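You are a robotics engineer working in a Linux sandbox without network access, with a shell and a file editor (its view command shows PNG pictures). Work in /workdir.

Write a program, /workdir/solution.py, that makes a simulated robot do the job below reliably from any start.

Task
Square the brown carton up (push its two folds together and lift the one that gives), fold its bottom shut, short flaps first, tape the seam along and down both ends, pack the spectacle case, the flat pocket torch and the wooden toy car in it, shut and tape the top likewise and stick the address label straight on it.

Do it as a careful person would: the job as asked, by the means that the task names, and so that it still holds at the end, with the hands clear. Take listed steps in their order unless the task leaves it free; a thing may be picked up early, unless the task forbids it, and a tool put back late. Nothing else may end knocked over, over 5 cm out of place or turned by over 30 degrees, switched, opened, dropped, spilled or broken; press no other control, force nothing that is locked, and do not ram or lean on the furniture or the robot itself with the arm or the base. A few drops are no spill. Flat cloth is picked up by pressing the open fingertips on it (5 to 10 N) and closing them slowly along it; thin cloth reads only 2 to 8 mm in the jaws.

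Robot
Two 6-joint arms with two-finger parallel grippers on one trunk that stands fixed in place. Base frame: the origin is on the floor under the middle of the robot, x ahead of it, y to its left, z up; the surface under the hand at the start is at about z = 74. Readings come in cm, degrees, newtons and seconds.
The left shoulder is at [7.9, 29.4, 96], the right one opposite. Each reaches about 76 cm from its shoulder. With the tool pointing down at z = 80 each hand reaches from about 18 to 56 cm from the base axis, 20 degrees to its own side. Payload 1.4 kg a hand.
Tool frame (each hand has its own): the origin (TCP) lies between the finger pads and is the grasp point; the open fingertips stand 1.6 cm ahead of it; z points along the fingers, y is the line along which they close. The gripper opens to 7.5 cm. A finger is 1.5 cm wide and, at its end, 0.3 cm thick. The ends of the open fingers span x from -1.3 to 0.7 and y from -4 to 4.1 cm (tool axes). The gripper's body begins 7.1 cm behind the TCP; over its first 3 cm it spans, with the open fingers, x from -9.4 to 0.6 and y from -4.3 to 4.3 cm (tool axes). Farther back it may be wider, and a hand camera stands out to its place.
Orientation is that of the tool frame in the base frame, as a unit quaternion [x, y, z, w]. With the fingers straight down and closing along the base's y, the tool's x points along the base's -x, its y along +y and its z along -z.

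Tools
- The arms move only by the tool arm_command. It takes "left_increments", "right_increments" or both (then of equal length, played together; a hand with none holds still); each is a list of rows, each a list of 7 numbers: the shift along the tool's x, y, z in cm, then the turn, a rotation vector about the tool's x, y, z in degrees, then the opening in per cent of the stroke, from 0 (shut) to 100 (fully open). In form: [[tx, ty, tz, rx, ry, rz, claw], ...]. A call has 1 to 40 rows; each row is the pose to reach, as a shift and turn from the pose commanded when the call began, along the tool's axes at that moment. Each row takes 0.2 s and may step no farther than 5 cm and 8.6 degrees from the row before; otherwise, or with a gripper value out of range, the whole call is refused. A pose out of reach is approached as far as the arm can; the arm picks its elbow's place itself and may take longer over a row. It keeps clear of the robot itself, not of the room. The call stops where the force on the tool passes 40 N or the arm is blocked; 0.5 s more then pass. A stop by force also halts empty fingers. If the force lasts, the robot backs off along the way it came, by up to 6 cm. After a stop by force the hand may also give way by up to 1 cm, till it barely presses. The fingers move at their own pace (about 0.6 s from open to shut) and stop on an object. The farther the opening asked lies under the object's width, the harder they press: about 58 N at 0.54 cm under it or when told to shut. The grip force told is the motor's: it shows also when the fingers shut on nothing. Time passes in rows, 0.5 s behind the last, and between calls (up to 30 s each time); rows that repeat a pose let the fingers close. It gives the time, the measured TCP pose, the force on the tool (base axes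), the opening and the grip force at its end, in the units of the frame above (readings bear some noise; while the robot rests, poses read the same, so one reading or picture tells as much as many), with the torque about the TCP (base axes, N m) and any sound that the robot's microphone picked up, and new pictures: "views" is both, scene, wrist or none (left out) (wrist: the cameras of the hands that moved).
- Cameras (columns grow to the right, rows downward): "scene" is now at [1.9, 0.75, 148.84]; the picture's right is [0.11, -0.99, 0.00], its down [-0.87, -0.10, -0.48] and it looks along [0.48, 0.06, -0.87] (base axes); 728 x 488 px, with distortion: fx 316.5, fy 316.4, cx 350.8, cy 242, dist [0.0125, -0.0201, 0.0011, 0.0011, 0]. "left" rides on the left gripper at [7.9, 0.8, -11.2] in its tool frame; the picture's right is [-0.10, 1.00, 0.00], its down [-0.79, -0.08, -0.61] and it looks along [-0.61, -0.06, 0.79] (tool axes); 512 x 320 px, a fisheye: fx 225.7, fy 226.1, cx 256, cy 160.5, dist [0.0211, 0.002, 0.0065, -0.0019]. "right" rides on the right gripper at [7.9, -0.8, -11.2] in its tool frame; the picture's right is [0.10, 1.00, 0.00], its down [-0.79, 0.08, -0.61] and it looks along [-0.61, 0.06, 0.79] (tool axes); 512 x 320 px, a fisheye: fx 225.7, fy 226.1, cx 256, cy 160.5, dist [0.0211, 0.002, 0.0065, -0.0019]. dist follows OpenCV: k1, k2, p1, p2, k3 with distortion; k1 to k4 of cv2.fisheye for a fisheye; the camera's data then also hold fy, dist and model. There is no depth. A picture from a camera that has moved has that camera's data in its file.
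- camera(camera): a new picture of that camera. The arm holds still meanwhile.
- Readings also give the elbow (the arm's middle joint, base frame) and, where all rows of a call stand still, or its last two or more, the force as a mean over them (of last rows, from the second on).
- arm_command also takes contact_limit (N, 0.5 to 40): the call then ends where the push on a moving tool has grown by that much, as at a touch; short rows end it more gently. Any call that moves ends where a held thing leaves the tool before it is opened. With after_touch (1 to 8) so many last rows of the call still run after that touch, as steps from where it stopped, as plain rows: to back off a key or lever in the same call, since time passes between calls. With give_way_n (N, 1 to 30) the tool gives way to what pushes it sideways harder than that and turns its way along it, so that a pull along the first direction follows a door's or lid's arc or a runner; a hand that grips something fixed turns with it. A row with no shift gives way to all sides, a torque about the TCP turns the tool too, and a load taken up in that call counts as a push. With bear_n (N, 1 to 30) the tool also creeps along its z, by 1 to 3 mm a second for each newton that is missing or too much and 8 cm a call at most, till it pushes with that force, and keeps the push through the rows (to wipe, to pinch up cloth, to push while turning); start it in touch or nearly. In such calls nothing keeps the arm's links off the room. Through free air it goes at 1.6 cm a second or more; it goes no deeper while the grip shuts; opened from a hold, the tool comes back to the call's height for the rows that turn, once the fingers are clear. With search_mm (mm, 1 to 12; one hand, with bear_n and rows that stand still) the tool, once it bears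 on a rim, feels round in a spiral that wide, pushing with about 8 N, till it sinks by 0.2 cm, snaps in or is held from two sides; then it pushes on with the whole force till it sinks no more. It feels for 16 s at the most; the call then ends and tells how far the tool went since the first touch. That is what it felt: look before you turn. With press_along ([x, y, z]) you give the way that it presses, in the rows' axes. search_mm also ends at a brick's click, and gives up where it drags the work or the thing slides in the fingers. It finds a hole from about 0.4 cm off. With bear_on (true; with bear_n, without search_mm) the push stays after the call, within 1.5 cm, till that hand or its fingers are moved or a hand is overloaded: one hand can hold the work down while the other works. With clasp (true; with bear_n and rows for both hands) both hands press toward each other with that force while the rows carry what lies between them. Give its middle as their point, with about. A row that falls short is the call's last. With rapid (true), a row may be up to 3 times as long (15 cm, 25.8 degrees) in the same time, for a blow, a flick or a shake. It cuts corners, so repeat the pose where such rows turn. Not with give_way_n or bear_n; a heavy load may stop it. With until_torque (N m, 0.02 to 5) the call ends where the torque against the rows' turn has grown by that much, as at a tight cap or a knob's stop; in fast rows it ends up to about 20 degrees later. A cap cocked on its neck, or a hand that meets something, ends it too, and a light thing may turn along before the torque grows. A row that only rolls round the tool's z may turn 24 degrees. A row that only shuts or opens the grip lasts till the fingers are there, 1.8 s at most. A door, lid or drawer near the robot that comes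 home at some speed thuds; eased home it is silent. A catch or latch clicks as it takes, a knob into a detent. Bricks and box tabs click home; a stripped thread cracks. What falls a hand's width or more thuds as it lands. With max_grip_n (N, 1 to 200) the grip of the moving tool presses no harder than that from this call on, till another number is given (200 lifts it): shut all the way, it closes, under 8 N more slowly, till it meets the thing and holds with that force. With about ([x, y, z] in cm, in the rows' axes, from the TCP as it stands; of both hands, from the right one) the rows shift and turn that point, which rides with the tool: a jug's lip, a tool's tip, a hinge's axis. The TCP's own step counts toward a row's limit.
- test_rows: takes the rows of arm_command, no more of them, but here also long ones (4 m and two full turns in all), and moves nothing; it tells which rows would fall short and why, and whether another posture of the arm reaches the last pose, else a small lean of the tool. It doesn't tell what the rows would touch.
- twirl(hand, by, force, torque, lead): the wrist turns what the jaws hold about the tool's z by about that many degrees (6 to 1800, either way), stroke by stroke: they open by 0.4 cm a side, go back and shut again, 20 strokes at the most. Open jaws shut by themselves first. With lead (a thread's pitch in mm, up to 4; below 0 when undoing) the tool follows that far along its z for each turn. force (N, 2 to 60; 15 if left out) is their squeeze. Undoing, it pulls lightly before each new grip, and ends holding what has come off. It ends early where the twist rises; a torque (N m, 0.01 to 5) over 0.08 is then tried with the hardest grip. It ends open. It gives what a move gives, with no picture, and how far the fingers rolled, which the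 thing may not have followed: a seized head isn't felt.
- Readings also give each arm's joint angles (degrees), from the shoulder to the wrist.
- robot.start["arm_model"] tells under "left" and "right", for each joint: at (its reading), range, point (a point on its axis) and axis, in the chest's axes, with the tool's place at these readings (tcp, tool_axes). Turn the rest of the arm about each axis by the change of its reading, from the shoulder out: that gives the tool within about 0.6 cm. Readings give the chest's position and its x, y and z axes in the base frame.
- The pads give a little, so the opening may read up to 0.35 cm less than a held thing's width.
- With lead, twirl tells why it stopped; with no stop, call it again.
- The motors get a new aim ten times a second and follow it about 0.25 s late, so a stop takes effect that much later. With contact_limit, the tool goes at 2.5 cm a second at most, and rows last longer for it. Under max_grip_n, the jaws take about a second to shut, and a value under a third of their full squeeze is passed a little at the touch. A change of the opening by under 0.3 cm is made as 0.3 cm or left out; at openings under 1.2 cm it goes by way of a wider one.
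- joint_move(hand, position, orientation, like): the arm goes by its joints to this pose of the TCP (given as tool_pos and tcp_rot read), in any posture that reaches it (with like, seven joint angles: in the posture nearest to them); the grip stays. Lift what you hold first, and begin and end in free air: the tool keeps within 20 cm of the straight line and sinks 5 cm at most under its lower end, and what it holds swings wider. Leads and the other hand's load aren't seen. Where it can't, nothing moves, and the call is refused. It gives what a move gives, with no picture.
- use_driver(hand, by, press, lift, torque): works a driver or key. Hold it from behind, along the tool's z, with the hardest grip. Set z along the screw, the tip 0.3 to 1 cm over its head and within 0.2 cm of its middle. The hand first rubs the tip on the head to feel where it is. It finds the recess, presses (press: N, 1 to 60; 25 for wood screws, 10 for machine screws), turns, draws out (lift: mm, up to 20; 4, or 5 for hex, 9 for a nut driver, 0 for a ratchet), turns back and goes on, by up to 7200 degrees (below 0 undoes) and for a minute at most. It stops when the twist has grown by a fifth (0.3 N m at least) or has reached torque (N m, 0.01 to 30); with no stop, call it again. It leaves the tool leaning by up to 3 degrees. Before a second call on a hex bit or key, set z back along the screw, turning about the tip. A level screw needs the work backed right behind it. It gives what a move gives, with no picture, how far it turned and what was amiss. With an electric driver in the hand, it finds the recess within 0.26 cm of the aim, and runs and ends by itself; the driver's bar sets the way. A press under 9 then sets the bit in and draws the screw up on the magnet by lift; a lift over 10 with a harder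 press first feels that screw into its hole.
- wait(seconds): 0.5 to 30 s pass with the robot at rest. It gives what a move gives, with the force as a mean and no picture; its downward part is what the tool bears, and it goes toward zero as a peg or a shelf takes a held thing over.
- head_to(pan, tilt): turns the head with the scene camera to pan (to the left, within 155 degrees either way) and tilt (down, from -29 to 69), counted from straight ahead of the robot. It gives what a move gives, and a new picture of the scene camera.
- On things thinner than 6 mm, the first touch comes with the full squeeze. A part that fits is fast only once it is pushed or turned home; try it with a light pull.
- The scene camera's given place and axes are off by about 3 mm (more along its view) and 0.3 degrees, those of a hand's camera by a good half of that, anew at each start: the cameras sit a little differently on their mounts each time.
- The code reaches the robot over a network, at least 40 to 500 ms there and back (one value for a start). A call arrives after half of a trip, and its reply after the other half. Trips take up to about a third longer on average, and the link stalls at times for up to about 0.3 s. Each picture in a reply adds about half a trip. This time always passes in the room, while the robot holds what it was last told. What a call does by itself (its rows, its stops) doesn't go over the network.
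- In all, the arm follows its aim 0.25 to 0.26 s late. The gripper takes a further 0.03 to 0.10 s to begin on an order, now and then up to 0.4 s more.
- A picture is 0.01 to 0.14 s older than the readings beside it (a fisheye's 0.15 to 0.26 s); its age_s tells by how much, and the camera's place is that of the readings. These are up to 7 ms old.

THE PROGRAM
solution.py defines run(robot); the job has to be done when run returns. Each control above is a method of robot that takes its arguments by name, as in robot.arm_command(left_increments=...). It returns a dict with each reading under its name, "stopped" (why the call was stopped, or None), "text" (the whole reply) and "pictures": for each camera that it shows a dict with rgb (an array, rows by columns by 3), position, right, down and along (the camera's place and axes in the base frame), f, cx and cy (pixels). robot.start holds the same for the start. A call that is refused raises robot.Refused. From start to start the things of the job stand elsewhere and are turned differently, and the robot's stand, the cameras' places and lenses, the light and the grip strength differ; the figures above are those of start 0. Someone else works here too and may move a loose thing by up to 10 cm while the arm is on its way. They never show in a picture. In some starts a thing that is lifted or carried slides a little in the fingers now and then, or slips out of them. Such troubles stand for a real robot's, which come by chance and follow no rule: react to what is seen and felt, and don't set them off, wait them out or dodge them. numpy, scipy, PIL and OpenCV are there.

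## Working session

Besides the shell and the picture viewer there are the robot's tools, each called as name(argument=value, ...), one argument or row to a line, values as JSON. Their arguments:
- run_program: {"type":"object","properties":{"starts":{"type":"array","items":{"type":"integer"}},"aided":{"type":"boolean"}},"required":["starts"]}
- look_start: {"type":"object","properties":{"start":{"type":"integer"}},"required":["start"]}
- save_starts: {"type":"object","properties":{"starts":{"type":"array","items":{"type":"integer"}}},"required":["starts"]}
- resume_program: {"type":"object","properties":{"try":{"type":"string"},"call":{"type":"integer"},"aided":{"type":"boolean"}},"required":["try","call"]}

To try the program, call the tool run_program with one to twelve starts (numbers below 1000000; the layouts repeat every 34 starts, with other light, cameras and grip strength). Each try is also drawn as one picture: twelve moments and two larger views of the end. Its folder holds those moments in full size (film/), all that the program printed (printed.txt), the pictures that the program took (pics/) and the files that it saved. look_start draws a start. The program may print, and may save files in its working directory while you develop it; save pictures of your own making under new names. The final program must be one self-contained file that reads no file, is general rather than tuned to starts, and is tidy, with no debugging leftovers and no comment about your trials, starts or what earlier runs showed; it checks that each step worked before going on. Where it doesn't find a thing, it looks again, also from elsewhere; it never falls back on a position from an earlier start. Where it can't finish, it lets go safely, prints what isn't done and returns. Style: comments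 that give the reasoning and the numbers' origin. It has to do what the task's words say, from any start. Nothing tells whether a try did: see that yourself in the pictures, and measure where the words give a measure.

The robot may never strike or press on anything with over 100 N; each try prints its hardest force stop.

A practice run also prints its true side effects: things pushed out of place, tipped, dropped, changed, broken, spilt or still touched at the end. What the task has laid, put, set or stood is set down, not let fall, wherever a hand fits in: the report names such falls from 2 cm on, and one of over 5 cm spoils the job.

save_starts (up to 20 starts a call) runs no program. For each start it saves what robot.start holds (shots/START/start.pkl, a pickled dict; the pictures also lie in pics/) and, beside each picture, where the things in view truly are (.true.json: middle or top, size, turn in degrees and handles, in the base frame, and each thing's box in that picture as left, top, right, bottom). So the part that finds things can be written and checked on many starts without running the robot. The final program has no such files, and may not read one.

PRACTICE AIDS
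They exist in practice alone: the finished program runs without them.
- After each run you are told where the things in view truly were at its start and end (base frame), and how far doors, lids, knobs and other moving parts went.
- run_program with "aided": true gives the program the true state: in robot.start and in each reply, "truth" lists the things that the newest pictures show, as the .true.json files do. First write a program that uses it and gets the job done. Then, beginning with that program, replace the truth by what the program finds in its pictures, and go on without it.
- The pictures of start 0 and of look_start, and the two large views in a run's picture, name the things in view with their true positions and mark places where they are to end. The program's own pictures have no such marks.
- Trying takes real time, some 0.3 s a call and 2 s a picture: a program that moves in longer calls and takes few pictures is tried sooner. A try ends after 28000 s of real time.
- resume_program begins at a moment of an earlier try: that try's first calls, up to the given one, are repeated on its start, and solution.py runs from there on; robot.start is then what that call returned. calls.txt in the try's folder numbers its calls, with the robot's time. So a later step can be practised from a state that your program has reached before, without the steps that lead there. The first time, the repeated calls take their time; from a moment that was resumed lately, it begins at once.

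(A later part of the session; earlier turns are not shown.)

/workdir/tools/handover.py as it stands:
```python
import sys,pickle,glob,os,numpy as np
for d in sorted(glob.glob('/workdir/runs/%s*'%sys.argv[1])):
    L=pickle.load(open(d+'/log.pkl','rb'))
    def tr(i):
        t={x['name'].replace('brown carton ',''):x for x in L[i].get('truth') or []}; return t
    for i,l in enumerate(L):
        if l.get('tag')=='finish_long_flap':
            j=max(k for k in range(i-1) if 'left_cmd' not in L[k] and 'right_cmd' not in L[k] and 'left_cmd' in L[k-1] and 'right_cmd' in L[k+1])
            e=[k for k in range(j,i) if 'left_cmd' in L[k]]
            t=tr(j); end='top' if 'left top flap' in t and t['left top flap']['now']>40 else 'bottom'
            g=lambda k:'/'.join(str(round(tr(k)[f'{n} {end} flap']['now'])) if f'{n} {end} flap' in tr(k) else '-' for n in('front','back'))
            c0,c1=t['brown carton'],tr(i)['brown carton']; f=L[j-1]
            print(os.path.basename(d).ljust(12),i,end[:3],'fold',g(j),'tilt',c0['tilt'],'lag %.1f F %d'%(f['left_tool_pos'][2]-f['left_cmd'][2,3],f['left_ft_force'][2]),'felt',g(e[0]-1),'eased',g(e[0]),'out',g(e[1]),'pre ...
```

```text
truly, at the end (base frame, cm): brown carton middle [64.9, 8.4, 79.2], turned -17.0 degrees; spectacle case middle [44.3, 32.7, 75.7], turned 171.0 degrees; brown carton inside top [62.5, 0.6, 74.8], turned -17.0 degrees; flat pocket torch middle [55.3, 14.2, 75.5], turned 163.0 degrees; wooden toy car middle [40.5, 12.3, 75.9], turned 93.0 degrees; brown carton back top flap middle [60.4, -7.3, 88.4], turned to 0.6 degrees (shut 90.0, open 0.0); brown carton back wall middle [60.4, -7.3, 79.2], turned to 91.4 degrees (shut 90.0, open 0.0); brown carton left top flap middle [51.9, 3.8, 88.0], turned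 to -1.0 degrees (shut 90.0, open 0.0); brown carton back bottom flap middle [61.6, -3.4, 74.2], turned to 90.1 degrees (shut 90.0, open 0.0); brown carton left wall middle [52.0, 3.8, 79.2], turned to 88.6 degrees (shut 90.0, open 0.0); brown carton left bottom flap middle [55.9, 2.7, 74.6], turned to 89.8 degrees (shut 90.0, open 0.0); brown carton front top flap middle [64.9, 8.4, 88.4], turned to 0.5 degrees (shut 90.0, open 0.0); brown carton front bottom flap middle [63.7, 4.5, 74.2], turned to 90.1 degrees (shut 90.0, open 0.0); carton leaflet middle [81.8, -17.3, 87.3], turned -100.0 degrees; label feeder middle [69.8, 22.0, 77.7], turned -82.0 degrees
truly, parts that move: brown carton left bottom flap turns from 90 (shut) to 0 (open) degrees: 0 at the start, -0.4 to 96.6 on the way, 89.8 at the end; brown carton front bottom flap turns from 90 (shut) to 0 (open) degrees: 0 at the start, -36.7 to 90.3 on the way, 90.1 at the end; brown carton left wall turns from 90 (shut) to 0 (open) degrees: 2 at the start, 2 to 129 on the way, 88.6 at the end; brown carton back bottom flap turns from 90 (shut) to 0 (open) degrees: 0 at the start, -14.7 to 90.3 on the way, 90.1 at the end; brown carton left top flap turns from 90 (shut) to 0 (open) degrees: 0 at the start, -1.2 to 0 on the way, -1 at the end; brown carton front top flap turns from 90 (shut) to 0 (open) degrees: 0 at the start, -3.2 to 3.1 on the way, 0.5 at the end; brown carton back wall turns from 90 (shut) to 0 (open) degrees: 178 at the start, 51 to 178 on the way, 91.4 at the end; brown carton back top flap turns from 90 (shut) to 0 (open) degrees: 0 at the start, -1.3 to 10.4 on the way, 0.6 at the end

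start 1: the program ran to its end; ended at 1353 s after 619 calls; force stops 1, the hardest at 40 N; side effects: lost label feed is still touched; lost label is still touched; picture: runs/078_start1/film.png
truly, at the start (base frame, cm): brown carton middle [49.8, -10.0, 74.2], turned -83.0 degrees; spectacle case middle [57.0, 23.7, 75.7], turned -165.0 degrees; brown carton inside top [45.4, -10.5, 82.3], turned -83.0 degrees; flat pocket torch middle [46.6, 11.4, 75.5], turned -27.0 degrees; wooden toy car middle [31.8, 3.1, 75.9], turned -92.0 degrees; address label middle [66.5, 7.7, 81.5], turned -64.0 degrees; brown carton front bottom flap middle [40.7, -11.1, 74.2], turned to 0.0 degrees (shut 90.0, open 0.0); brown carton back bottom flap middle [42.6, -26.9, 75.1], turned to 0.0 degrees (shut 90.0, open 0.0); brown carton left bottom flap middle [40.8, -8.0, 74.8], turned to 0.0 degrees (shut 90.0, open 0.0); brown carton back wall middle [51.7, -25.9, 75.1], turned to 178.0 degrees (shut 90.0, open 0.0); brown carton left wall middle [49.4, -7.0, 74.8], turned to 2.0 degrees (shut 90.0, open 0.0); brown carton front top flap middle [58.9, -8.9, 74.2], turned to 0.0 degrees (shut 90.0, open 0.0); brown carton left top flap middle [58.1, -6.0, 74.8], turned to 0.0 degrees (shut 90.0, open 0.0); brown carton back top flap middle [60.7, -24.8, 75.1], turned to 0.0 degrees (shut 90.0, open 0.0); label feeder middle [68.9, 8.9, 77.7], turned -64.0 degrees; blue tape gun middle [45.8, -54.8, 76.9], turned 24.0 degrees
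truly, at the end (base frame, cm): brown carton middle [48.9, -14.3, 79.2], turned -47.0 degrees; wooden toy car middle [46.7, -18.0, 76.4], turned 134.0 degrees; address label middle [64.3, 3.1, 81.8], turned -45.0 degrees; label feeder middle [66.1, 5.0, 77.7], turned -45.0 degrees; brown carton left wall middle [35.3, -11.6, 79.2], turned to 89.7 degrees (shut 90.0, open 0.0); brown carton right top flap middle [47.7, -25.1, 83.9], turned to 90.0 degrees (shut 90.0, open 0.0); carton leaflet middle [78.0, -22.7, 87.3], turned -89.0 degrees; brown carton right wall middle [50.5, -28.1, 79.2], turned to 89.7 degrees (shut 90.0, open 0.0); brown carton back top flap middle [39.9, -22.6, 84.3], turned to 90.2 degrees (shut 90.0, open 0.0); brown carton back wall middle [36.9, -25.4, 79.2], turned to 90.3 degrees (shut 90.0, open 0.0)
truly, parts that move: brown carton front bottom flap turns from 90 (shut) to 0 (open) degrees: 0 at the start, -37.5 to 90.3 on the way, 90 at the end; brown carton back bottom flap turns from 90 (shut) to 0 (open) degrees: 0 at the start, -13.8 to 90.3 on the way, 90 at the end; brown carton left bottom flap turns from 90 (shut) to 0 (open) degrees: 0 at the start, -1.7 to 104.4 on the way, 89.7 at the end; brown carton back wall turns from 90 (shut) to 0 (open) degrees: 178 at the start, 52.3 to 178 on the way, 90.3 at the end; brown carton left wall turns from 90 (shut) to 0 (open) degrees: 2 at the start, 2 to 127.7 on the way, 89.7 at the end; brown carton front top flap turns from 90 (shut) to 0 (open) degrees: 0 at the start, -20.1 to 90.3 on the way, 90.3 at the end; brown carton left top flap turns from 90 (shut) to 0 (open) degrees: 0 at the start, -1.5 to 96.3 on the way, 90 at the end; brown carton back top flap turns from 90 (shut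) to 0 (open) degrees: 0 at the start, -39.3 to 90.3 on the way, 90.2 at the end

start 22: the program ran to its end; ended at 651 s after 231 calls; force stops 0; side effects: lost carton front bottom is still touched; lost gun is still touched; picture: runs/078_start22/film.png
truly, at the start (base frame, cm): brown carton middle [35.2, -26.7, 74.2], turned -87.0 degrees; spectacle case middle [49.2, 10.9, 75.7], turned 88.0 degrees; brown carton inside top [30.7, -27.0, 82.3], turned -87.0 degrees; flat pocket torch middle [44.0, -3.9, 75.5], turned -33.0 degrees; wooden toy car middle [30.1, 5.4, 75.9], turned 115.0 degrees; address label middle [60.7, -11.5, 81.5], turned -64.0 degrees; brown carton left bottom flap middle [26.3, -24.2, 74.8], turned to 0.0 degrees (shut 90.0, open 0.0); brown carton front bottom flap middle [26.1, -27.3, 74.2], turned to 0.0 degrees (shut 90.0, open 0.0); brown carton left wall middle [35.0, -23.7, 74.8], turned to 2.0 degrees (shut 90.0, open 0.0); brown carton left top flap middle [43.7, -23.2, 74.8], turned to 0.0 degrees (shut 90.0, open 0.0); brown carton back bottom flap middle [27.0, -43.2, 75.1], turned to 0.0 degrees (shut 90.0, open 0.0); brown carton front top flap middle [44.3, -26.2, 74.2], turned to 0.0 degrees (shut 90.0, open 0.0); brown carton back wall middle [36.1, -42.7, 75.1], turned to 178.0 degrees (shut 90.0, open 0.0); brown carton back top flap middle [45.2, -42.1, 75.1], turned to 0.0 degrees (shut 90.0, open 0.0); label feeder middle [63.0, -10.3, 77.7], turned -64.0 degrees
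truly, at the end (base frame, cm): brown carton middle [36.7, -21.5, 89.5], turned -28.0 degrees; spectacle case middle [49.2, 10.9, 75.7], turned 88.0 degrees; flat pocket torch middle [37.8, 10.8, 75.5], turned 118.0 degrees; wooden toy car middle [30.1, 5.4, 75.9], turned 115.0 degrees; address label middle [60.7, -11.5, 81.5], turned -64.0 degrees; brown carton left bottom flap middle [35.7, -11.9, 96.1], turned to 88.0 degrees (shut 90.0, open 0.0); brown carton front bottom flap middle [39.6, -21.0, 97.9], turned to 27.6 degrees (shut 90.0, open 0.0); blue tape gun middle [47.6, -64.8, 79.9], turned 18.0 degrees; brown carton left wall middle [31.2, -9.3, 92.5], turned to 88.0 degrees (shut 90.0, open 0.0); brown carton back wall middle [44.8, -7.3, 89.5], turned to 92.0 degrees (shut 90.0, open 0.0); brown carton left top flap middle [29.1, -8.2, 84.1], turned to -0.4 degrees (shut 90.0, open 0.0); brown carton front top flap middle [34.5, -20.3, 80.7], turned to -0.7 degrees (shut 90.0, open 0.0); brown carton back top flap middle [42.5, -6.3, 80.7], turned to 4.2 degrees (shut 90.0, open 0.0); label feeder middle [63.0, -10.3, 77.7], turned -64.0 degrees
truly, parts that move: brown carton left bottom flap turns from 90 (shut) to 0 (open) degrees: 0 at the start, -2 to 94.2 on the way, 88 at the end; brown carton front bottom flap turns from 90 (shut) to 0 (open) degrees: 0 at the start, -38.2 to 81.2 on the way, 27.6 at the end; brown carton left wall turns from 90 (shut) to 0 (open) degrees: 2 at the start, 2 to 135 on the way, 88 at the end; brown carton left top flap turns from 90 (shut) to 0 (open) degrees: 0 at the start, -2.5 to 0 on the way, -0.4 at the end; brown carton back bottom flap turns from 90 (shut) to 0 (open) degrees: 0 at the start, -21.4 to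 68.4 on the way, 31.1 at the end; brown carton front top flap turns from 90 (shut) to 0 (open) degrees: 0 at the start, -11.3 to 3.8 on the way, -0.7 at the end; brown carton back wall turns from 90 (shut) to 0 (open) degrees: 178 at the start, 45 to 178 on the way, 92 at the end; brown carton back top flap turns from 90 (shut) to 0 (open) degrees: 0 at the start, -0.3 to 15.9 on the way, 4.2 at the end

start 7: the program ran to its end; ended at 662 s after 288 calls; force stops 0; side effects: lost carton back bottom is still touched; picture: runs/078_start7/film.png
truly, at the start (base frame, cm): brown carton middle [46.8, -14.3, 74.2], turned -60.0 degrees; spectacle case middle [51.3, 24.5, 75.7], turned -100.0 degrees; brown carton inside top [43.0, -16.5, 82.3], turned -60.0 degrees; flat pocket torch middle [49.4, 6.7, 75.5], turned 129.0 degrees; wooden toy car middle [40.0, 25.6, 75.9], turned 18.0 degrees; address label middle [68.4, 10.2, 81.5], turned -63.0 degrees; brown carton left bottom flap middle [37.8, -16.1, 74.8], turned to 0.0 degrees (shut 90.0, open 0.0); brown carton front bottom flap middle [38.9, -18.9, 74.2], turned to 0.0 degrees (shut 90.0, open 0.0); brown carton left wall middle [45.3, -11.7, 74.8], turned to 2.0 degrees (shut 90.0, open 0.0); brown carton back bottom flap middle [46.9, -32.7, 75.1], turned to 0.0 degrees (shut 90.0, open 0.0); brown carton left top flap middle [52.9, -7.3, 74.8], turned to 0.0 degrees (shut 90.0, open 0.0); brown carton front top flap middle [54.7, -9.7, 74.2], turned to 0.0 degrees (shut 90.0, open 0.0); brown carton back wall middle [54.8, -28.1, 75.1], turned to 178.0 degrees (shut 90.0, open 0.0); brown carton back top flap middle [62.7, -23.6, 75.1], turned to 0.0 degrees (shut 90.0, open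 0.0)
truly, at the end (base frame, cm): brown carton middle [35.7, -20.2, 96.3], turned 0.0 degrees; spectacle case middle [51.3, 24.5, 75.7], turned -100.0 degrees; brown carton inside top [39.0, -12.4, 92.4], turned 0.0 degrees; flat pocket torch middle [43.1, 35.9, 75.5], turned -151.0 degrees; wooden toy car middle [40.0, 25.6, 75.9], turned 18.0 degrees; address label middle [68.4, 10.2, 81.5], turned -63.0 degrees; brown carton left wall middle [32.0, -16.3, 83.6], turned to 89.0 degrees (shut 90.0, open 0.0); brown carton left top flap middle [34.8, -24.0, 80.5], turned to 2.3 degrees (shut 90.0, open 0.0); brown carton front top flap middle [38.6, -28.2, 92.9], turned to 1.3 degrees (shut 90.0, open 0.0); label feeder middle [70.7, 11.4, 77.7], turned -63.0 degrees
truly, parts that move: brown carton left bottom flap turns from 90 (shut) to 0 (open) degrees: 0 at the start, -6 to 93.9 on the way, 52.6 at the end; brown carton front bottom flap turns from 90 (shut) to 0 (open) degrees: 0 at the start, -38.3 to 1.5 on the way, -16.8 at the end; brown carton left wall turns from 90 (shut) to 0 (open) degrees: 2 at the start, 2 to 130 on the way, 89 at the end; brown carton back bottom flap turns from 90 (shut) to 0 (open) degrees: 0 at the start, -44.3 to 69.8 on the way, 5.2 at the end; brown carton left top flap turns from 90 (shut) to 0 (open) degrees: 0 at the start, -1 to 6.6 on the way, 2.3 at the end; brown carton front top flap turns from 90 (shut) to 0 (open) degrees: 0 at the start, -0.9 to 5.4 on the way, 1.3 at the end; brown carton back wall turns from 90 (shut) to 0 (open) degrees: 178 at the start, 50 to 178 on the way, 91 at the end; brown carton back top flap turns from 90 (shut) to 0 (open) degrees: 0 at the start, -19 to 3.8 on the way, 3.8 at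 the end

start 10: the program ran to its end; ended at 664 s after 333 calls; force stops 0; side effects: none; picture: runs/078_start10/film.png
truly, at the start (base frame, cm): brown carton middle [53.4, -19.8, 74.2], turned -112.0 degrees; spectacle case middle [47.1, 32.6, 75.7], turned -164.0 degrees; brown carton inside top [49.3, -18.1, 82.3], turned -112.0 degrees; flat pocket torch middle [56.1, 17.9, 75.5], turned -25.0 degrees; wooden toy car middle [51.4, 0.7, 75.9], turned 16.0 degrees; address label middle [68.8, 14.8, 81.5], turned -84.0 degrees; brown carton front bottom flap middle [44.9, -16.4, 74.2], turned to 0.0 degrees (shut 90.0, open 0.0); brown carton left bottom flap middle [46.4, -13.7, 74.8], turned to 0.0 degrees (shut 90.0, open 0.0); brown carton back bottom flap middle [38.9, -31.2, 75.1], turned to 0.0 degrees (shut 90.0, open 0.0); brown carton right bottom flap middle [38.1, -34.1, 74.5], turned to -0.0 degrees (shut 90.0, open 0.0); brown carton left wall middle [54.5, -17.0, 74.8], turned to 2.0 degrees (shut 90.0, open 0.0); brown carton back wall middle [47.4, -34.6, 75.1], turned to 178.0 degrees (shut 90.0, open 0.0); brown carton left top flap middle [62.6, -20.3, 74.8], turned to 0.0 degrees (shut 90.0, open 0.0); brown carton back top flap middle [55.8, -38.1, 75.1], turned to 0.0 degrees (shut 90.0, open 0.0)
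truly, at the end (base frame, cm): brown carton middle [40.5, -25.5, 87.1], turned -42.0 degrees; spectacle case middle [47.1, 32.6, 75.7], turned -164.0 degrees; flat pocket torch middle [56.1, 17.9, 75.5], turned -25.0 degrees; wooden toy car middle [51.6, 9.4, 75.9], turned 1.0 degrees; address label middle [68.8, 14.8, 81.5], turned -84.0 degrees
truly, parts that move: brown carton front bottom flap turns from 90 (shut) to 0 (open) degrees: 0 at the start, -37.8 to 90.3 on the way, 90.2 at the end; brown carton left bottom flap turns from 90 (shut) to 0 (open) degrees: 0 at the start, 0 to 91.4 on the way, 89.9 at the end; brown carton back bottom flap turns from 90 (shut) to 0 (open) degrees: 0 at the start, -6.1 to 90.3 on the way, 90.2 at the end; brown carton right bottom flap turns from 90 (shut) to 0 (open) degrees: -0 at the start, -1.5 to 127.6 on the way, 90 at the end; brown carton left wall turns from 90 (shut) to 0 (open) degrees: 2 at the start, 2 to 129.9 on the way, 89.4 at the end; brown carton back wall turns from 90 (shut) to 0 (open) degrees: 178 at the start, 50.1 to 178 on the way, 90.6 at the end; brown carton left top flap turns from 90 (shut) to 0 (open) degrees: 0 at the start, 0 to 0 on the way, -0 at the end; brown carton back top flap turns from 90 (shut) to 0 (open) degrees: 0 at the start, -2.1 to 6.9 on the way, 1.4 at the end

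start 2: the program ran to its end; ended at 444 s after 202 calls; force stops 0; side effects: none; picture: runs/078_start2/film.png
truly, at the start (base frame, cm): spectacle case middle [51.0, 19.5, 75.7], turned 174.0 degrees; brown carton inside top [49.5, -17.8, 82.3], turned -90.0 degrees; flat pocket torch middle [39.0, 1.5, 75.5], turned 166.0 degrees; wooden toy car middle [28.2, 8.7, 75.9], turned -93.0 degrees; address label middle [52.3, 5.1, 81.5], turned -94.0 degrees; brown carton front bottom flap middle [44.9, -17.8, 74.2], turned to 0.0 degrees (shut 90.0, open 0.0); brown carton left bottom flap middle [45.3, -14.7, 74.8], turned to 0.0 degrees (shut 90.0, open 0.0); brown carton back bottom flap middle [44.8, -33.7, 75.1], turned to 0.0 degrees (shut 90.0, open 0.0); brown carton left wall middle [54.0, -14.8, 74.8], turned to 2.0 degrees (shut 90.0, open 0.0); brown carton back wall middle [53.9, -33.8, 75.1], turned to 178.0 degrees (shut 90.0, open 0.0); brown carton left top flap middle [62.8, -14.8, 74.8], turned to 0.0 degrees (shut 90.0, open 0.0); brown carton front top flap middle [63.1, -17.8, 74.2], turned to 0.0 degrees (shut 90.0, open 0.0); label feeder middle [54.9, 5.0, 77.7], turned -94.0 degrees; brown carton back top flap middle [63.1, -33.8, 75.1], turned to 0.0 degrees (shut 90.0, open 0.0); blue tape gun middle [41.7, -52.6, 76.9], turned 12.0 degrees
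truly, at the end (base frame, cm): brown carton middle [55.8, -19.5, 74.2], turned -123.0 degrees; spectacle case middle [51.0, 19.5, 75.7], turned 174.0 degrees; flat pocket torch middle [39.1, 10.7, 75.5], turned 146.0 degrees; wooden toy car middle [28.2, 8.7, 75.9], turned -93.0 degrees; address label middle [52.3, 5.1, 81.5], turned -94.0 degrees; blue tape gun middle [34.7, -74.1, 76.9], turned -1.0 degrees
truly, parts that move: brown carton front bottom flap turns from 90 (shut) to 0 (open) degrees: 0 at the start, 0 to 0 on the way, 0 at the end; brown carton left bottom flap turns from 90 (shut) to 0 (open) degrees: 0 at the start, -0.3 to 0.4 on the way, 0.4 at the end; brown carton back bottom flap turns from 90 (shut) to 0 (open) degrees: 0 at the start, 0 to 0 on the way, -0 at the end; brown carton left wall turns from 90 (shut) to 0 (open) degrees: 2 at the start, 2 to 2.1 on the way, 2 at the end; brown carton back wall turns from 90 (shut) to 0 (open) degrees: 178 at the start, 177.9 to 178 on the way, 178 at the end; brown carton left top flap turns from 90 (shut) to 0 (open) degrees: 0 at the start, 0 to 0 on the way, 0 at the end; brown carton front top flap turns from 90 (shut) to 0 (open) degrees: 0 at the start, 0 to 0 on the way, -0 at the end; brown carton back top flap turns from 90 (shut) to 0 (open) degrees: 0 at the start, 0 to 0 on the way, 0 at the end

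start 4: the program ran to its end; ended at 2288 s after 939 calls; force stops 0; side effects: none; picture: runs/078_start4/film.png
truly, at the start (base frame, cm): brown carton middle [37.9, -21.1, 74.2], turned -88.0 degrees; spectacle case middle [51.0, 26.0, 75.7], turned 169.0 degrees; brown carton inside top [33.4, -21.2, 82.3], turned -88.0 degrees; flat pocket torch middle [44.8, 5.6, 75.5], turned 157.0 degrees; wooden toy car middle [27.9, 3.4, 75.9], turned 78.0 degrees; address label middle [58.3, 6.6, 81.5], turned -118.0 degrees; brown carton left bottom flap middle [29.0, -18.4, 74.8], turned to 0.0 degrees (shut 90.0, open 0.0); brown carton front bottom flap middle [28.7, -21.4, 74.2], turned to 0.0 degrees (shut 90.0, open 0.0); brown carton left wall middle [37.8, -18.1, 74.8], turned to 2.0 degrees (shut 90.0, open 0.0); brown carton back bottom flap middle [29.3, -37.4, 75.1], turned to 0.0 degrees (shut 90.0, open 0.0); brown carton back wall middle [38.4, -37.1, 75.1], turned to 178.0 degrees (shut 90.0, open 0.0); brown carton left top flap middle [46.5, -17.8, 74.8], turned to 0.0 degrees (shut 90.0, open 0.0); brown carton front top flap middle [47.0, -20.8, 74.2], turned to 0.0 degrees (shut 90.0, open 0.0); brown carton back top flap middle [47.6, -36.7, 75.1], turned to 0.0 degrees (shut 90.0, open 0.0); blue tape gun middle [43.8, -55.4, 76.9], turned 24.0 degrees
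truly, at the end (base frame, cm): brown carton middle [45.2, -18.0, 79.2], turned -41.0 degrees; spectacle case middle [38.6, -27.5, 76.4], turned -40.0 degrees; flat pocket torch middle [37.0, -28.3, 79.6], turned -42.0 degrees; address label middle [58.3, 6.6, 81.5], turned -118.0 degrees; blue tape gun middle [33.4, -69.2, 76.9], turned -3.0 degrees; brown carton back wall middle [34.5, -30.4, 79.2], turned to 90.2 degrees (shut 90.0, open 0.0); brown carton back top flap middle [37.1, -27.3, 84.3], turned to 90.2 degrees (shut 90.0, open 0.0)
truly, parts that move: brown carton left bottom flap turns from 90 (shut) to 0 (open) degrees: 0 at the start, -3 to 93.4 on the way, 89.7 at the end; brown carton front bottom flap turns from 90 (shut) to 0 (open) degrees: 0 at the start, -37 to 90.3 on the way, 90 at the end; brown carton left wall turns from 90 (shut) to 0 (open) degrees: 2 at the start, 2 to 133.9 on the way, 89.8 at the end; brown carton back bottom flap turns from 90 (shut) to 0 (open) degrees: 0 at the start, -13.4 to 90.3 on the way, 90 at the end; brown carton back wall turns from 90 (shut) to 0 (open) degrees: 178 at the start, 46.1 to 178 on the way, 90.2 at the end; brown carton left top flap turns from 90 (shut) to 0 (open) degrees: 0 at the start, -1.2 to 90 on the way, 89.9 at the end; brown carton front top flap turns from 90 (shut) to 0 (open) degrees: 0 at the start, -29.4 to 90.3 on the way, 90.2 at the end; brown carton back top flap turns from 90 (shut) to 0 (open) degrees: 0 at the start, -34.6 to 90.3 on the way, 90.2 at the end

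start 6: the program ran to its end; ended at 403 s after 156 calls; force stops 0; side effects: lost carton back bottom is still touched; lost carton left bottom is still touched; picture: runs/078_start6/film.png
truly, at the start (base frame, cm): brown carton middle [36.3, -18.0, 74.2], turned -95.0 degrees; spectacle case middle [40.3, 21.2, 75.7], turned 163.0 degrees; brown carton inside top [31.8, -17.6, 82.3], turned -95.0 degrees; flat pocket torch middle [40.4, 8.8, 75.5], turned -33.0 degrees; wooden toy car middle [28.7, 5.3, 75.9], turned 79.0 degrees; address label middle [58.6, -5.7, 81.5], turned -94.0 degrees; brown carton left bottom flap middle [27.8, -14.3, 74.8], turned to 0.0 degrees (shut 90.0, open 0.0); brown carton front bottom flap middle [27.2, -17.3, 74.2], turned to 0.0 degrees (shut 90.0, open 0.0); brown carton left wall middle [36.5, -15.0, 74.8], turned to 2.0 degrees (shut 90.0, open 0.0); brown carton back bottom flap middle [25.8, -33.2, 75.1], turned to 0.0 degrees (shut 90.0, open 0.0); brown carton left top flap middle [45.2, -15.8, 74.8], turned to 0.0 degrees (shut 90.0, open 0.0); brown carton back wall middle [34.9, -34.0, 75.1], turned to 178.0 degrees (shut 90.0, open 0.0); brown carton front top flap middle [45.4, -18.8, 74.2], turned to 0.0 degrees (shut 90.0, open 0.0); brown carton back top flap middle [44.0, -34.7, 75.1], turned to 0.0 degrees (shut 90.0, open 0.0); label feeder middle [61.2, -5.9, 77.7], turned -94.0 degrees
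truly, at the end (base frame, cm): brown carton middle [37.4, -28.2, 88.0], turned -59.0 degrees; spectacle case middle [40.3, 21.2, 75.7], turned 163.0 degrees; brown carton inside top [43.8, -23.7, 93.1], turned -59.0 degrees; flat pocket torch middle [40.4, 8.8, 75.5], turned -33.0 degrees; wooden toy car middle [28.3, 14.9, 75.9], turned 89.0 degrees; address label middle [58.6, -5.7, 81.5], turned -94.0 degrees; brown carton left bottom flap middle [40.1, -18.0, 92.8], turned to 87.5 degrees (shut 90.0, open 0.0); brown carton back bottom flap middle [47.6, -21.9, 95.6], turned to 68.7 degrees (shut 90.0, open 0.0); brown carton left wall middle [38.7, -14.6, 87.6], turned to 87.6 degrees (shut 90.0, open 0.0); brown carton back wall middle [51.6, -20.2, 89.4], turned to 92.4 degrees (shut 90.0, open 0.0); brown carton right bottom flap middle [47.7, -29.9, 94.1], turned to 89.2 degrees (shut 90.0, open 0.0); brown carton front bottom flap middle [35.2, -28.4, 96.8], turned to -17.8 degrees (shut 90.0, open 0.0); brown carton left top flap middle [39.8, -15.0, 78.9], turned to -0.0 degrees (shut 90.0, open 0.0); brown carton right wall middle [50.2, -33.7, 89.8], turned to 87.6 degrees (shut 90.0, open 0.0); brown carton back top flap middle [52.6, -20.6, 80.3], turned to 1.3 degrees (shut 90.0, open 0.0); brown carton front top flap middle [38.8, -28.4, 79.0], turned to 5.7 degrees (shut 90.0, open 0.0)
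truly, parts that move: brown carton left bottom flap turns from 90 (shut) to 0 (open) degrees: 0 at the start, -8.4 to 89 on the way, 87.5 at the end; brown carton front bottom flap turns from 90 (shut) to 0 (open) degrees: 0 at the start, -38.2 to 0.8 on the way, -17.8 at the end; brown carton left wall turns from 90 (shut) to 0 (open) degrees: 2 at the start, 2 to 129 on the way, 87.6 at the end; brown carton back bottom flap turns from 90 (shut) to 0 (open) degrees: 0 at the start, -8.9 to 68.7 on the way, 68.7 at the end; brown carton left top flap turns from 90 (shut) to 0 (open) degrees: 0 at the start, 0 to 0 on the way, -0 at the end; brown carton back wall turns from 90 (shut) to 0 (open) degrees: 178 at the start, 51 to 178 on the way, 92.4 at the end; brown carton front top flap turns from 90 (shut) to 0 (open) degrees: 0 at the start, -0.4 to 6.1 on the way, 5.7 at the end; brown carton back top flap turns from 90 (shut) to 0 (open) degrees: 0 at the start, 0 to 2.2 on the way, 1.3 at the end

start 8: the program ran to its end; ended at 469 s after 198 calls; force stops 0; side effects: lost carton front bottom is still touched; picture: runs/078_start8/film.png
truly, at the start (base frame, cm): brown carton middle [52.0, -17.0, 74.2], turned -90.0 degrees; spectacle case middle [45.7, 24.6, 75.7], turned 23.0 degrees; brown carton inside top [47.5, -17.0, 82.3], turned -90.0 degrees; flat pocket torch middle [55.4, -1.6, 75.5], turned -163.0 degrees; wooden toy car middle [50.3, 13.2, 75.9], turned -11.0 degrees; address label middle [71.5, 8.0, 81.5], turned -90.0 degrees; brown carton left bottom flap middle [43.3, -14.0, 74.8], turned to 0.0 degrees (shut 90.0, open 0.0); brown carton front bottom flap middle [42.9, -17.0, 74.2], turned to 0.0 degrees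 (shut 90.0, open 0.0); brown carton back bottom flap middle [42.9, -33.0, 75.1], turned to 0.0 degrees (shut 90.0, open 0.0); brown carton left wall middle [52.0, -14.0, 74.8], turned to 2.0 degrees (shut 90.0, open 0.0); brown carton back wall middle [52.0, -33.0, 75.1], turned to 178.0 degrees (shut 90.0, open 0.0); brown carton left top flap middle [60.7, -14.0, 74.8], turned to 0.0 degrees (shut 90.0, open 0.0); brown carton front top flap middle [61.1, -17.0, 74.2], turned to 0.0 degrees (shut 90.0, open 0.0); brown carton back top flap middle [61.1, -33.0, 75.1], turned to 0.0 degrees (shut 90.0, open 0.0)
truly, at the end (base frame, cm): brown carton middle [35.2, -31.1, 87.1], turned -39.0 degrees; spectacle case middle [45.7, 24.6, 75.7], turned 23.0 degrees; flat pocket torch middle [40.0, 3.5, 75.5], turned -151.0 degrees; wooden toy car middle [50.3, 13.2, 75.9], turned -11.0 degrees; address label middle [71.5, 8.0, 81.5], turned -90.0 degrees; brown carton front bottom flap middle [34.5, -32.0, 96.1], turned to -16.2 degrees (shut 90.0, open 0.0); brown carton left bottom flap middle [34.8, -20.2, 92.0], turned to 87.6 degrees (shut 90.0, open 0.0); brown carton left wall middle [31.6, -17.7, 87.1], turned to 90.8 degrees (shut 90.0, open 0.0); brown carton back bottom flap middle [43.5, -20.6, 95.0], turned to 46.5 degrees (shut 90.0, open 0.0); brown carton back wall middle [45.3, -18.3, 87.1], turned to 89.2 degrees (shut 90.0, open 0.0); brown carton left top flap middle [31.5, -17.6, 78.4], turned to -1.0 degrees (shut 90.0, open 0.0); brown carton front top flap middle [35.3, -31.1, 78.0], turned to 1.7 degrees (shut 90.0, open 0.0); brown carton back top flap middle [45.4, -18.2, 78.0], turned to -1.0 degrees (shut 90.0, open 0.0)
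truly, parts that move: brown carton left bottom flap turns from 90 (shut) to 0 (open) degrees: 0 at the start, -7.5 to 110.9 on the way, 87.6 at the end; brown carton front bottom flap turns from 90 (shut) to 0 (open) degrees: 0 at the start, -37 to 4.4 on the way, -16.2 at the end; brown carton back bottom flap turns from 90 (shut) to 0 (open) degrees: 0 at the start, -13.4 to 82.5 on the way, 46.5 at the end; brown carton left wall turns from 90 (shut) to 0 (open) degrees: 2 at the start, 2 to 128 on the way, 90.8 at the end; brown carton back wall turns from 90 (shut) to 0 (open) degrees: 178 at the start, 52 to 178 on the way, 89.2 at the end; brown carton left top flap turns from 90 (shut) to 0 (open) degrees: 0 at the start, -1.1 to 0 on the way, -1 at the end; brown carton front top flap turns from 90 (shut) to 0 (open) degrees: 0 at the start, -3.7 to 6.9 on the way, 1.7 at the end; brown carton back top flap turns from 90 (shut) to 0 (open) degrees: 0 at the start, -1.6 to 2.2 on the way, -1 at the end
```

```bash
cd /workdir
for s in 0 3 17 20 1 22 7 10 2 4 6 8; do echo "=== $s"; grep -v '^ *$' runs/078_start$s/printed.txt | grep -v 'seen \[' | cut -c1-190 | tail -5; done
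```

```text
=== 0
   dark 0 0 jut 74 113
   dark 0 0 jut 71 111
   carton not seen
   carton not seen
FAILED Failed('lost sight of the carton') ['tape_seam:2263', 'tape_once:2245', 'press_long_flaps:2045', 'arrive:1667', 'still_there:1649', 'see_again:1643']
=== 3
   tape 2628 2370
== lay_over #264 t610 cpu31
   tape 2562 2307
== lay_over #274 t644 cpu32
FAILED Failed('the carton did not swing over') ['turn_over:2353']
=== 17
   label -0.1 0.0 0.8 0.59 0.0 true yaw -1 tilt 2 z[84.5, 86.0]
== lay_label #575 t1308 cpu57
   carton not seen
   carton not seen
FAILED Failed('lost sight of the carton') ['stick_label:2549', 'see_again:1643']
=== 20
   tape 2758 2342
== lay_over #244 t574 cpu28
   tape 81 2220
== lay_over #253 t608 cpu30
FAILED Missed('cannot get hold of a flap') ['turn_over:2357', 'stand_up:1746', 'grasp_flap:1680']
=== 1
   heard 598 snap
== draw_tape #599 t1302 cpu56
== tape_seam #610 t1328 cpu56
#618 t1350 l [60.1  1.  82.4] e [ 17.1  13.4 -12.9] 53 F [ -3.  -3. -11.] w 0.79 stopped in row 6 (left hand): the force on the tool passed its limit at 40 N (the readings stopped in row 6 (
FAILED Stopped('a move was stopped: stopped in row 6 (left hand): the force on the tool passed its limit at 40 N (the readings are from after the stop); the commanded pose is now the measure
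=== 22
== slide_to #209 t600 cpu41
   dark 1 2 jut 52 127
   carton not seen
   carton not seen
FAILED Failed('lost sight of the carton') ['tape_seam:2263', 'tape_once:2245', 'press_long_flaps:2058', 'see_again:1643']
=== 7
== spread_near_flap #265 t595 cpu34
  plan -0.0 hold the short flaps (8, 0, 3) r mate@1=0.2
== hold_short_flaps #269 t607 cpu35
== finish_long_flap #284 t651 cpu36
FAILED Failed('the left arm does not get through') ['shut_end:2083', 'slide_to:1825', 'travel:665']
=== 10
   end 318 0 ['rip']
   heard 320 snap
== draw_tape #321 t629 cpu25
== tape_seam #332 t655 cpu26
FAILED Failed('found no place to turn the carton over') ['turn_over:2347', 'choose_lying_place:2316']
=== 2
== slide_carton #57 t115 cpu39
  plan -0.9 slide the carton ((15, 20, 0, 10), (25, 0, 0, 10)) l label@1=-0.3 r own@5=1.9
  plan -1.7 slide the carton ((15, 20, 0, 10), (15, 0, 0, 10)) l label@1=-1.1 r own@5=1.0
  plan -2.7 slide the carton ((15, 40, 0, 5), (35, 0, 0, 5)) l label@1=-2.0 r own@5=1.0
FAILED Failed('found no way to slide the carton') ['square_up:1622', 'slide_carton:1549']
=== 4
   end 917 0 []
   end 920 -0.9 []
   end 923 0.9 []
== draw_tape #928 t2254 cpu64
FAILED Failed('the tape does not cover the seam') ['tape_seam:2268']
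=== 6
  plan -0.1 hold the short flaps (0, 10, 3) r mate@1=0.1
== hold_short_flaps #145 t376 cpu40
   carton not seen
   carton not seen
FAILED Failed('lost sight of the carton') ['shut_end:2082', 'finish_long_flap:1991', 'see_again:1643']
=== 8
== hold_short_flaps #177 t415 cpu16
== finish_long_flap #192 t457 cpu17
== slide_to #192 t457 cpu17
  plan -3.5 take a long flap (8.7, 82) l work4/ball8@3=-1.7
FAILED Failed('found no way to take a long flap') ['shut_end:2085', 'pinch_long_flap:1933']
```

```bash
cd /workdir && ./py tools/handover.py 078 2>&1 | cut -c1-190
```

```text
078_start0   262 bot fold 71/50 tilt 90 lag 1.6 F 3 felt 74/50 eased 74/50 out 74/50 pressed 90/50 rest 52/50 moved [0.4 0.2] 2.0
078_start1   214 bot fold 70/50 tilt 94 lag 1.6 F 3 felt 73/50 eased 70/50 out 70/50 pressed 90/50 rest 52/50 moved [0.7 0.4] 1.0
078_start1   538 top fold 50/71 tilt 88 lag 0.8 F 1 felt 50/75 eased 50/76 out 50/76 pressed 50/90 rest 50/52 moved [0.  0.2] 0.0
078_start10  262 bot fold 76/48 tilt 92 lag 2.1 F 4 felt 78/48 eased 76/48 out 78/48 pressed 90/48 rest 52/48 moved [0.7 0.4] 0.0
078_start17  208 bot fold 74/48 tilt 91 lag 1.7 F 3 felt 76/48 eased 77/48 out 78/48 pressed 90/48 rest 52/48 moved [0.6 0.4] 2.0
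078_start17  486 top fold 51/74 tilt 90 lag 1.1 F 4 felt 51/75 eased 51/78 out 51/79 pressed 51/90 rest 51/53 moved [0. 0.] 0.0
078_start20  162 bot fold 74/48 tilt 92 lag 2.6 F 6 felt 74/48 eased 73/48 out 76/48 pressed 90/48 rest 52/48 moved [0.7 0.4] 2.0
078_start22  159 bot fold -18/68 tilt 89 lag 4.5 F 16 felt -18/68 eased -18/62 out -18/44 pressed -18/37 rest -18/36 moved [-6.  -0.5] -9.0
078_start22  195 bot fold 66/31 tilt 96 lag 6.4 F 14 felt 67/31 eased 60/31 out 58/31 pressed 81/31 rest 57/31 moved [-0.5  2.6] -2.0
078_start3   171 bot fold 76/47 tilt 90 lag 0.3 F 2 felt 78/47 eased 77/47 out 77/47 pressed 90/47 rest 52/47 moved [0.6 0.5] 2.0
078_start4   173 bot fold 72/50 tilt 93 lag 3.1 F 2 felt 75/50 eased 75/50 out 76/50 pressed 90/50 rest 52/50 moved [0.7 0.4] 2.0
078_start4   599 top fold 50/74 tilt 90 lag 1.7 F 1 felt 50/75 eased 50/76 out 50/78 pressed 50/90 rest 50/50 moved [0.  0.3] 0.0
078_start7   284 bot fold -18/69 tilt 87 lag 4.3 F 17 felt -18/70 eased -18/60 out -18/54 pressed -18/48 rest -18/46 moved [-6.5  3.5] -11.0
```

```bash
cd /workdir && ls && wc -l src/*.py | tail -70 && ls runs | tail -15
```

```text
__pycache__
build
last
pics
py
runs
shots
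show
solution.py
src
start0
tools
view
   323 src/arms.py
    38 src/base0.py
   133 src/dbg.py
   135 src/dev.py
    22 src/e1.py
    39 src/e10.py
    50 src/e11.py
    48 src/e12.py
    58 src/e13.py
    36 src/e14.py
    45 src/e15.py
    53 src/e16.py
    57 src/e17.py
    50 src/e18.py
    47 src/e19.py
    12 src/e2.py
    54 src/e20.py
    38 src/e21.py
    47 src/e22.py
    64 src/e23.py
    59 src/e24.py
    49 src/e25.py
    40 src/e26.py
    29 src/e3.py
     4 src/e30.py
     8 src/e31.py
     5 src/e32.py
     5 src/e33.py
     6 src/e34.py
    25 src/e35.py
    20 src/e4.py
     7 src/e40.py
     9 src/e41.py
    34 src/e42.py
     3 src/e43.py
     8 src/e44.py
     4 src/e45.py
     3 src/e46.py
    12 src/e47.py
    26 src/e5.py
    29 src/e6.py
    17 src/e7.py
    21 src/e8.py
    30 src/e9.py
   234 src/geo.py
   176 src/model.py
   260 src/see.py
   156 src/steps1.py
   241 src/steps2.py
   469 src/steps3.py
   409 src/steps4.py
   175 src/steps5.py
   109 src/steps6.py
    34 src/x.py
  4065 total
077_start22
077_start3
077_start7
078_start0
078_start1
078_start10
078_start17
078_start2
078_start20
078_start22
078_start3
078_start4
078_start6
078_start7
078_start8
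```

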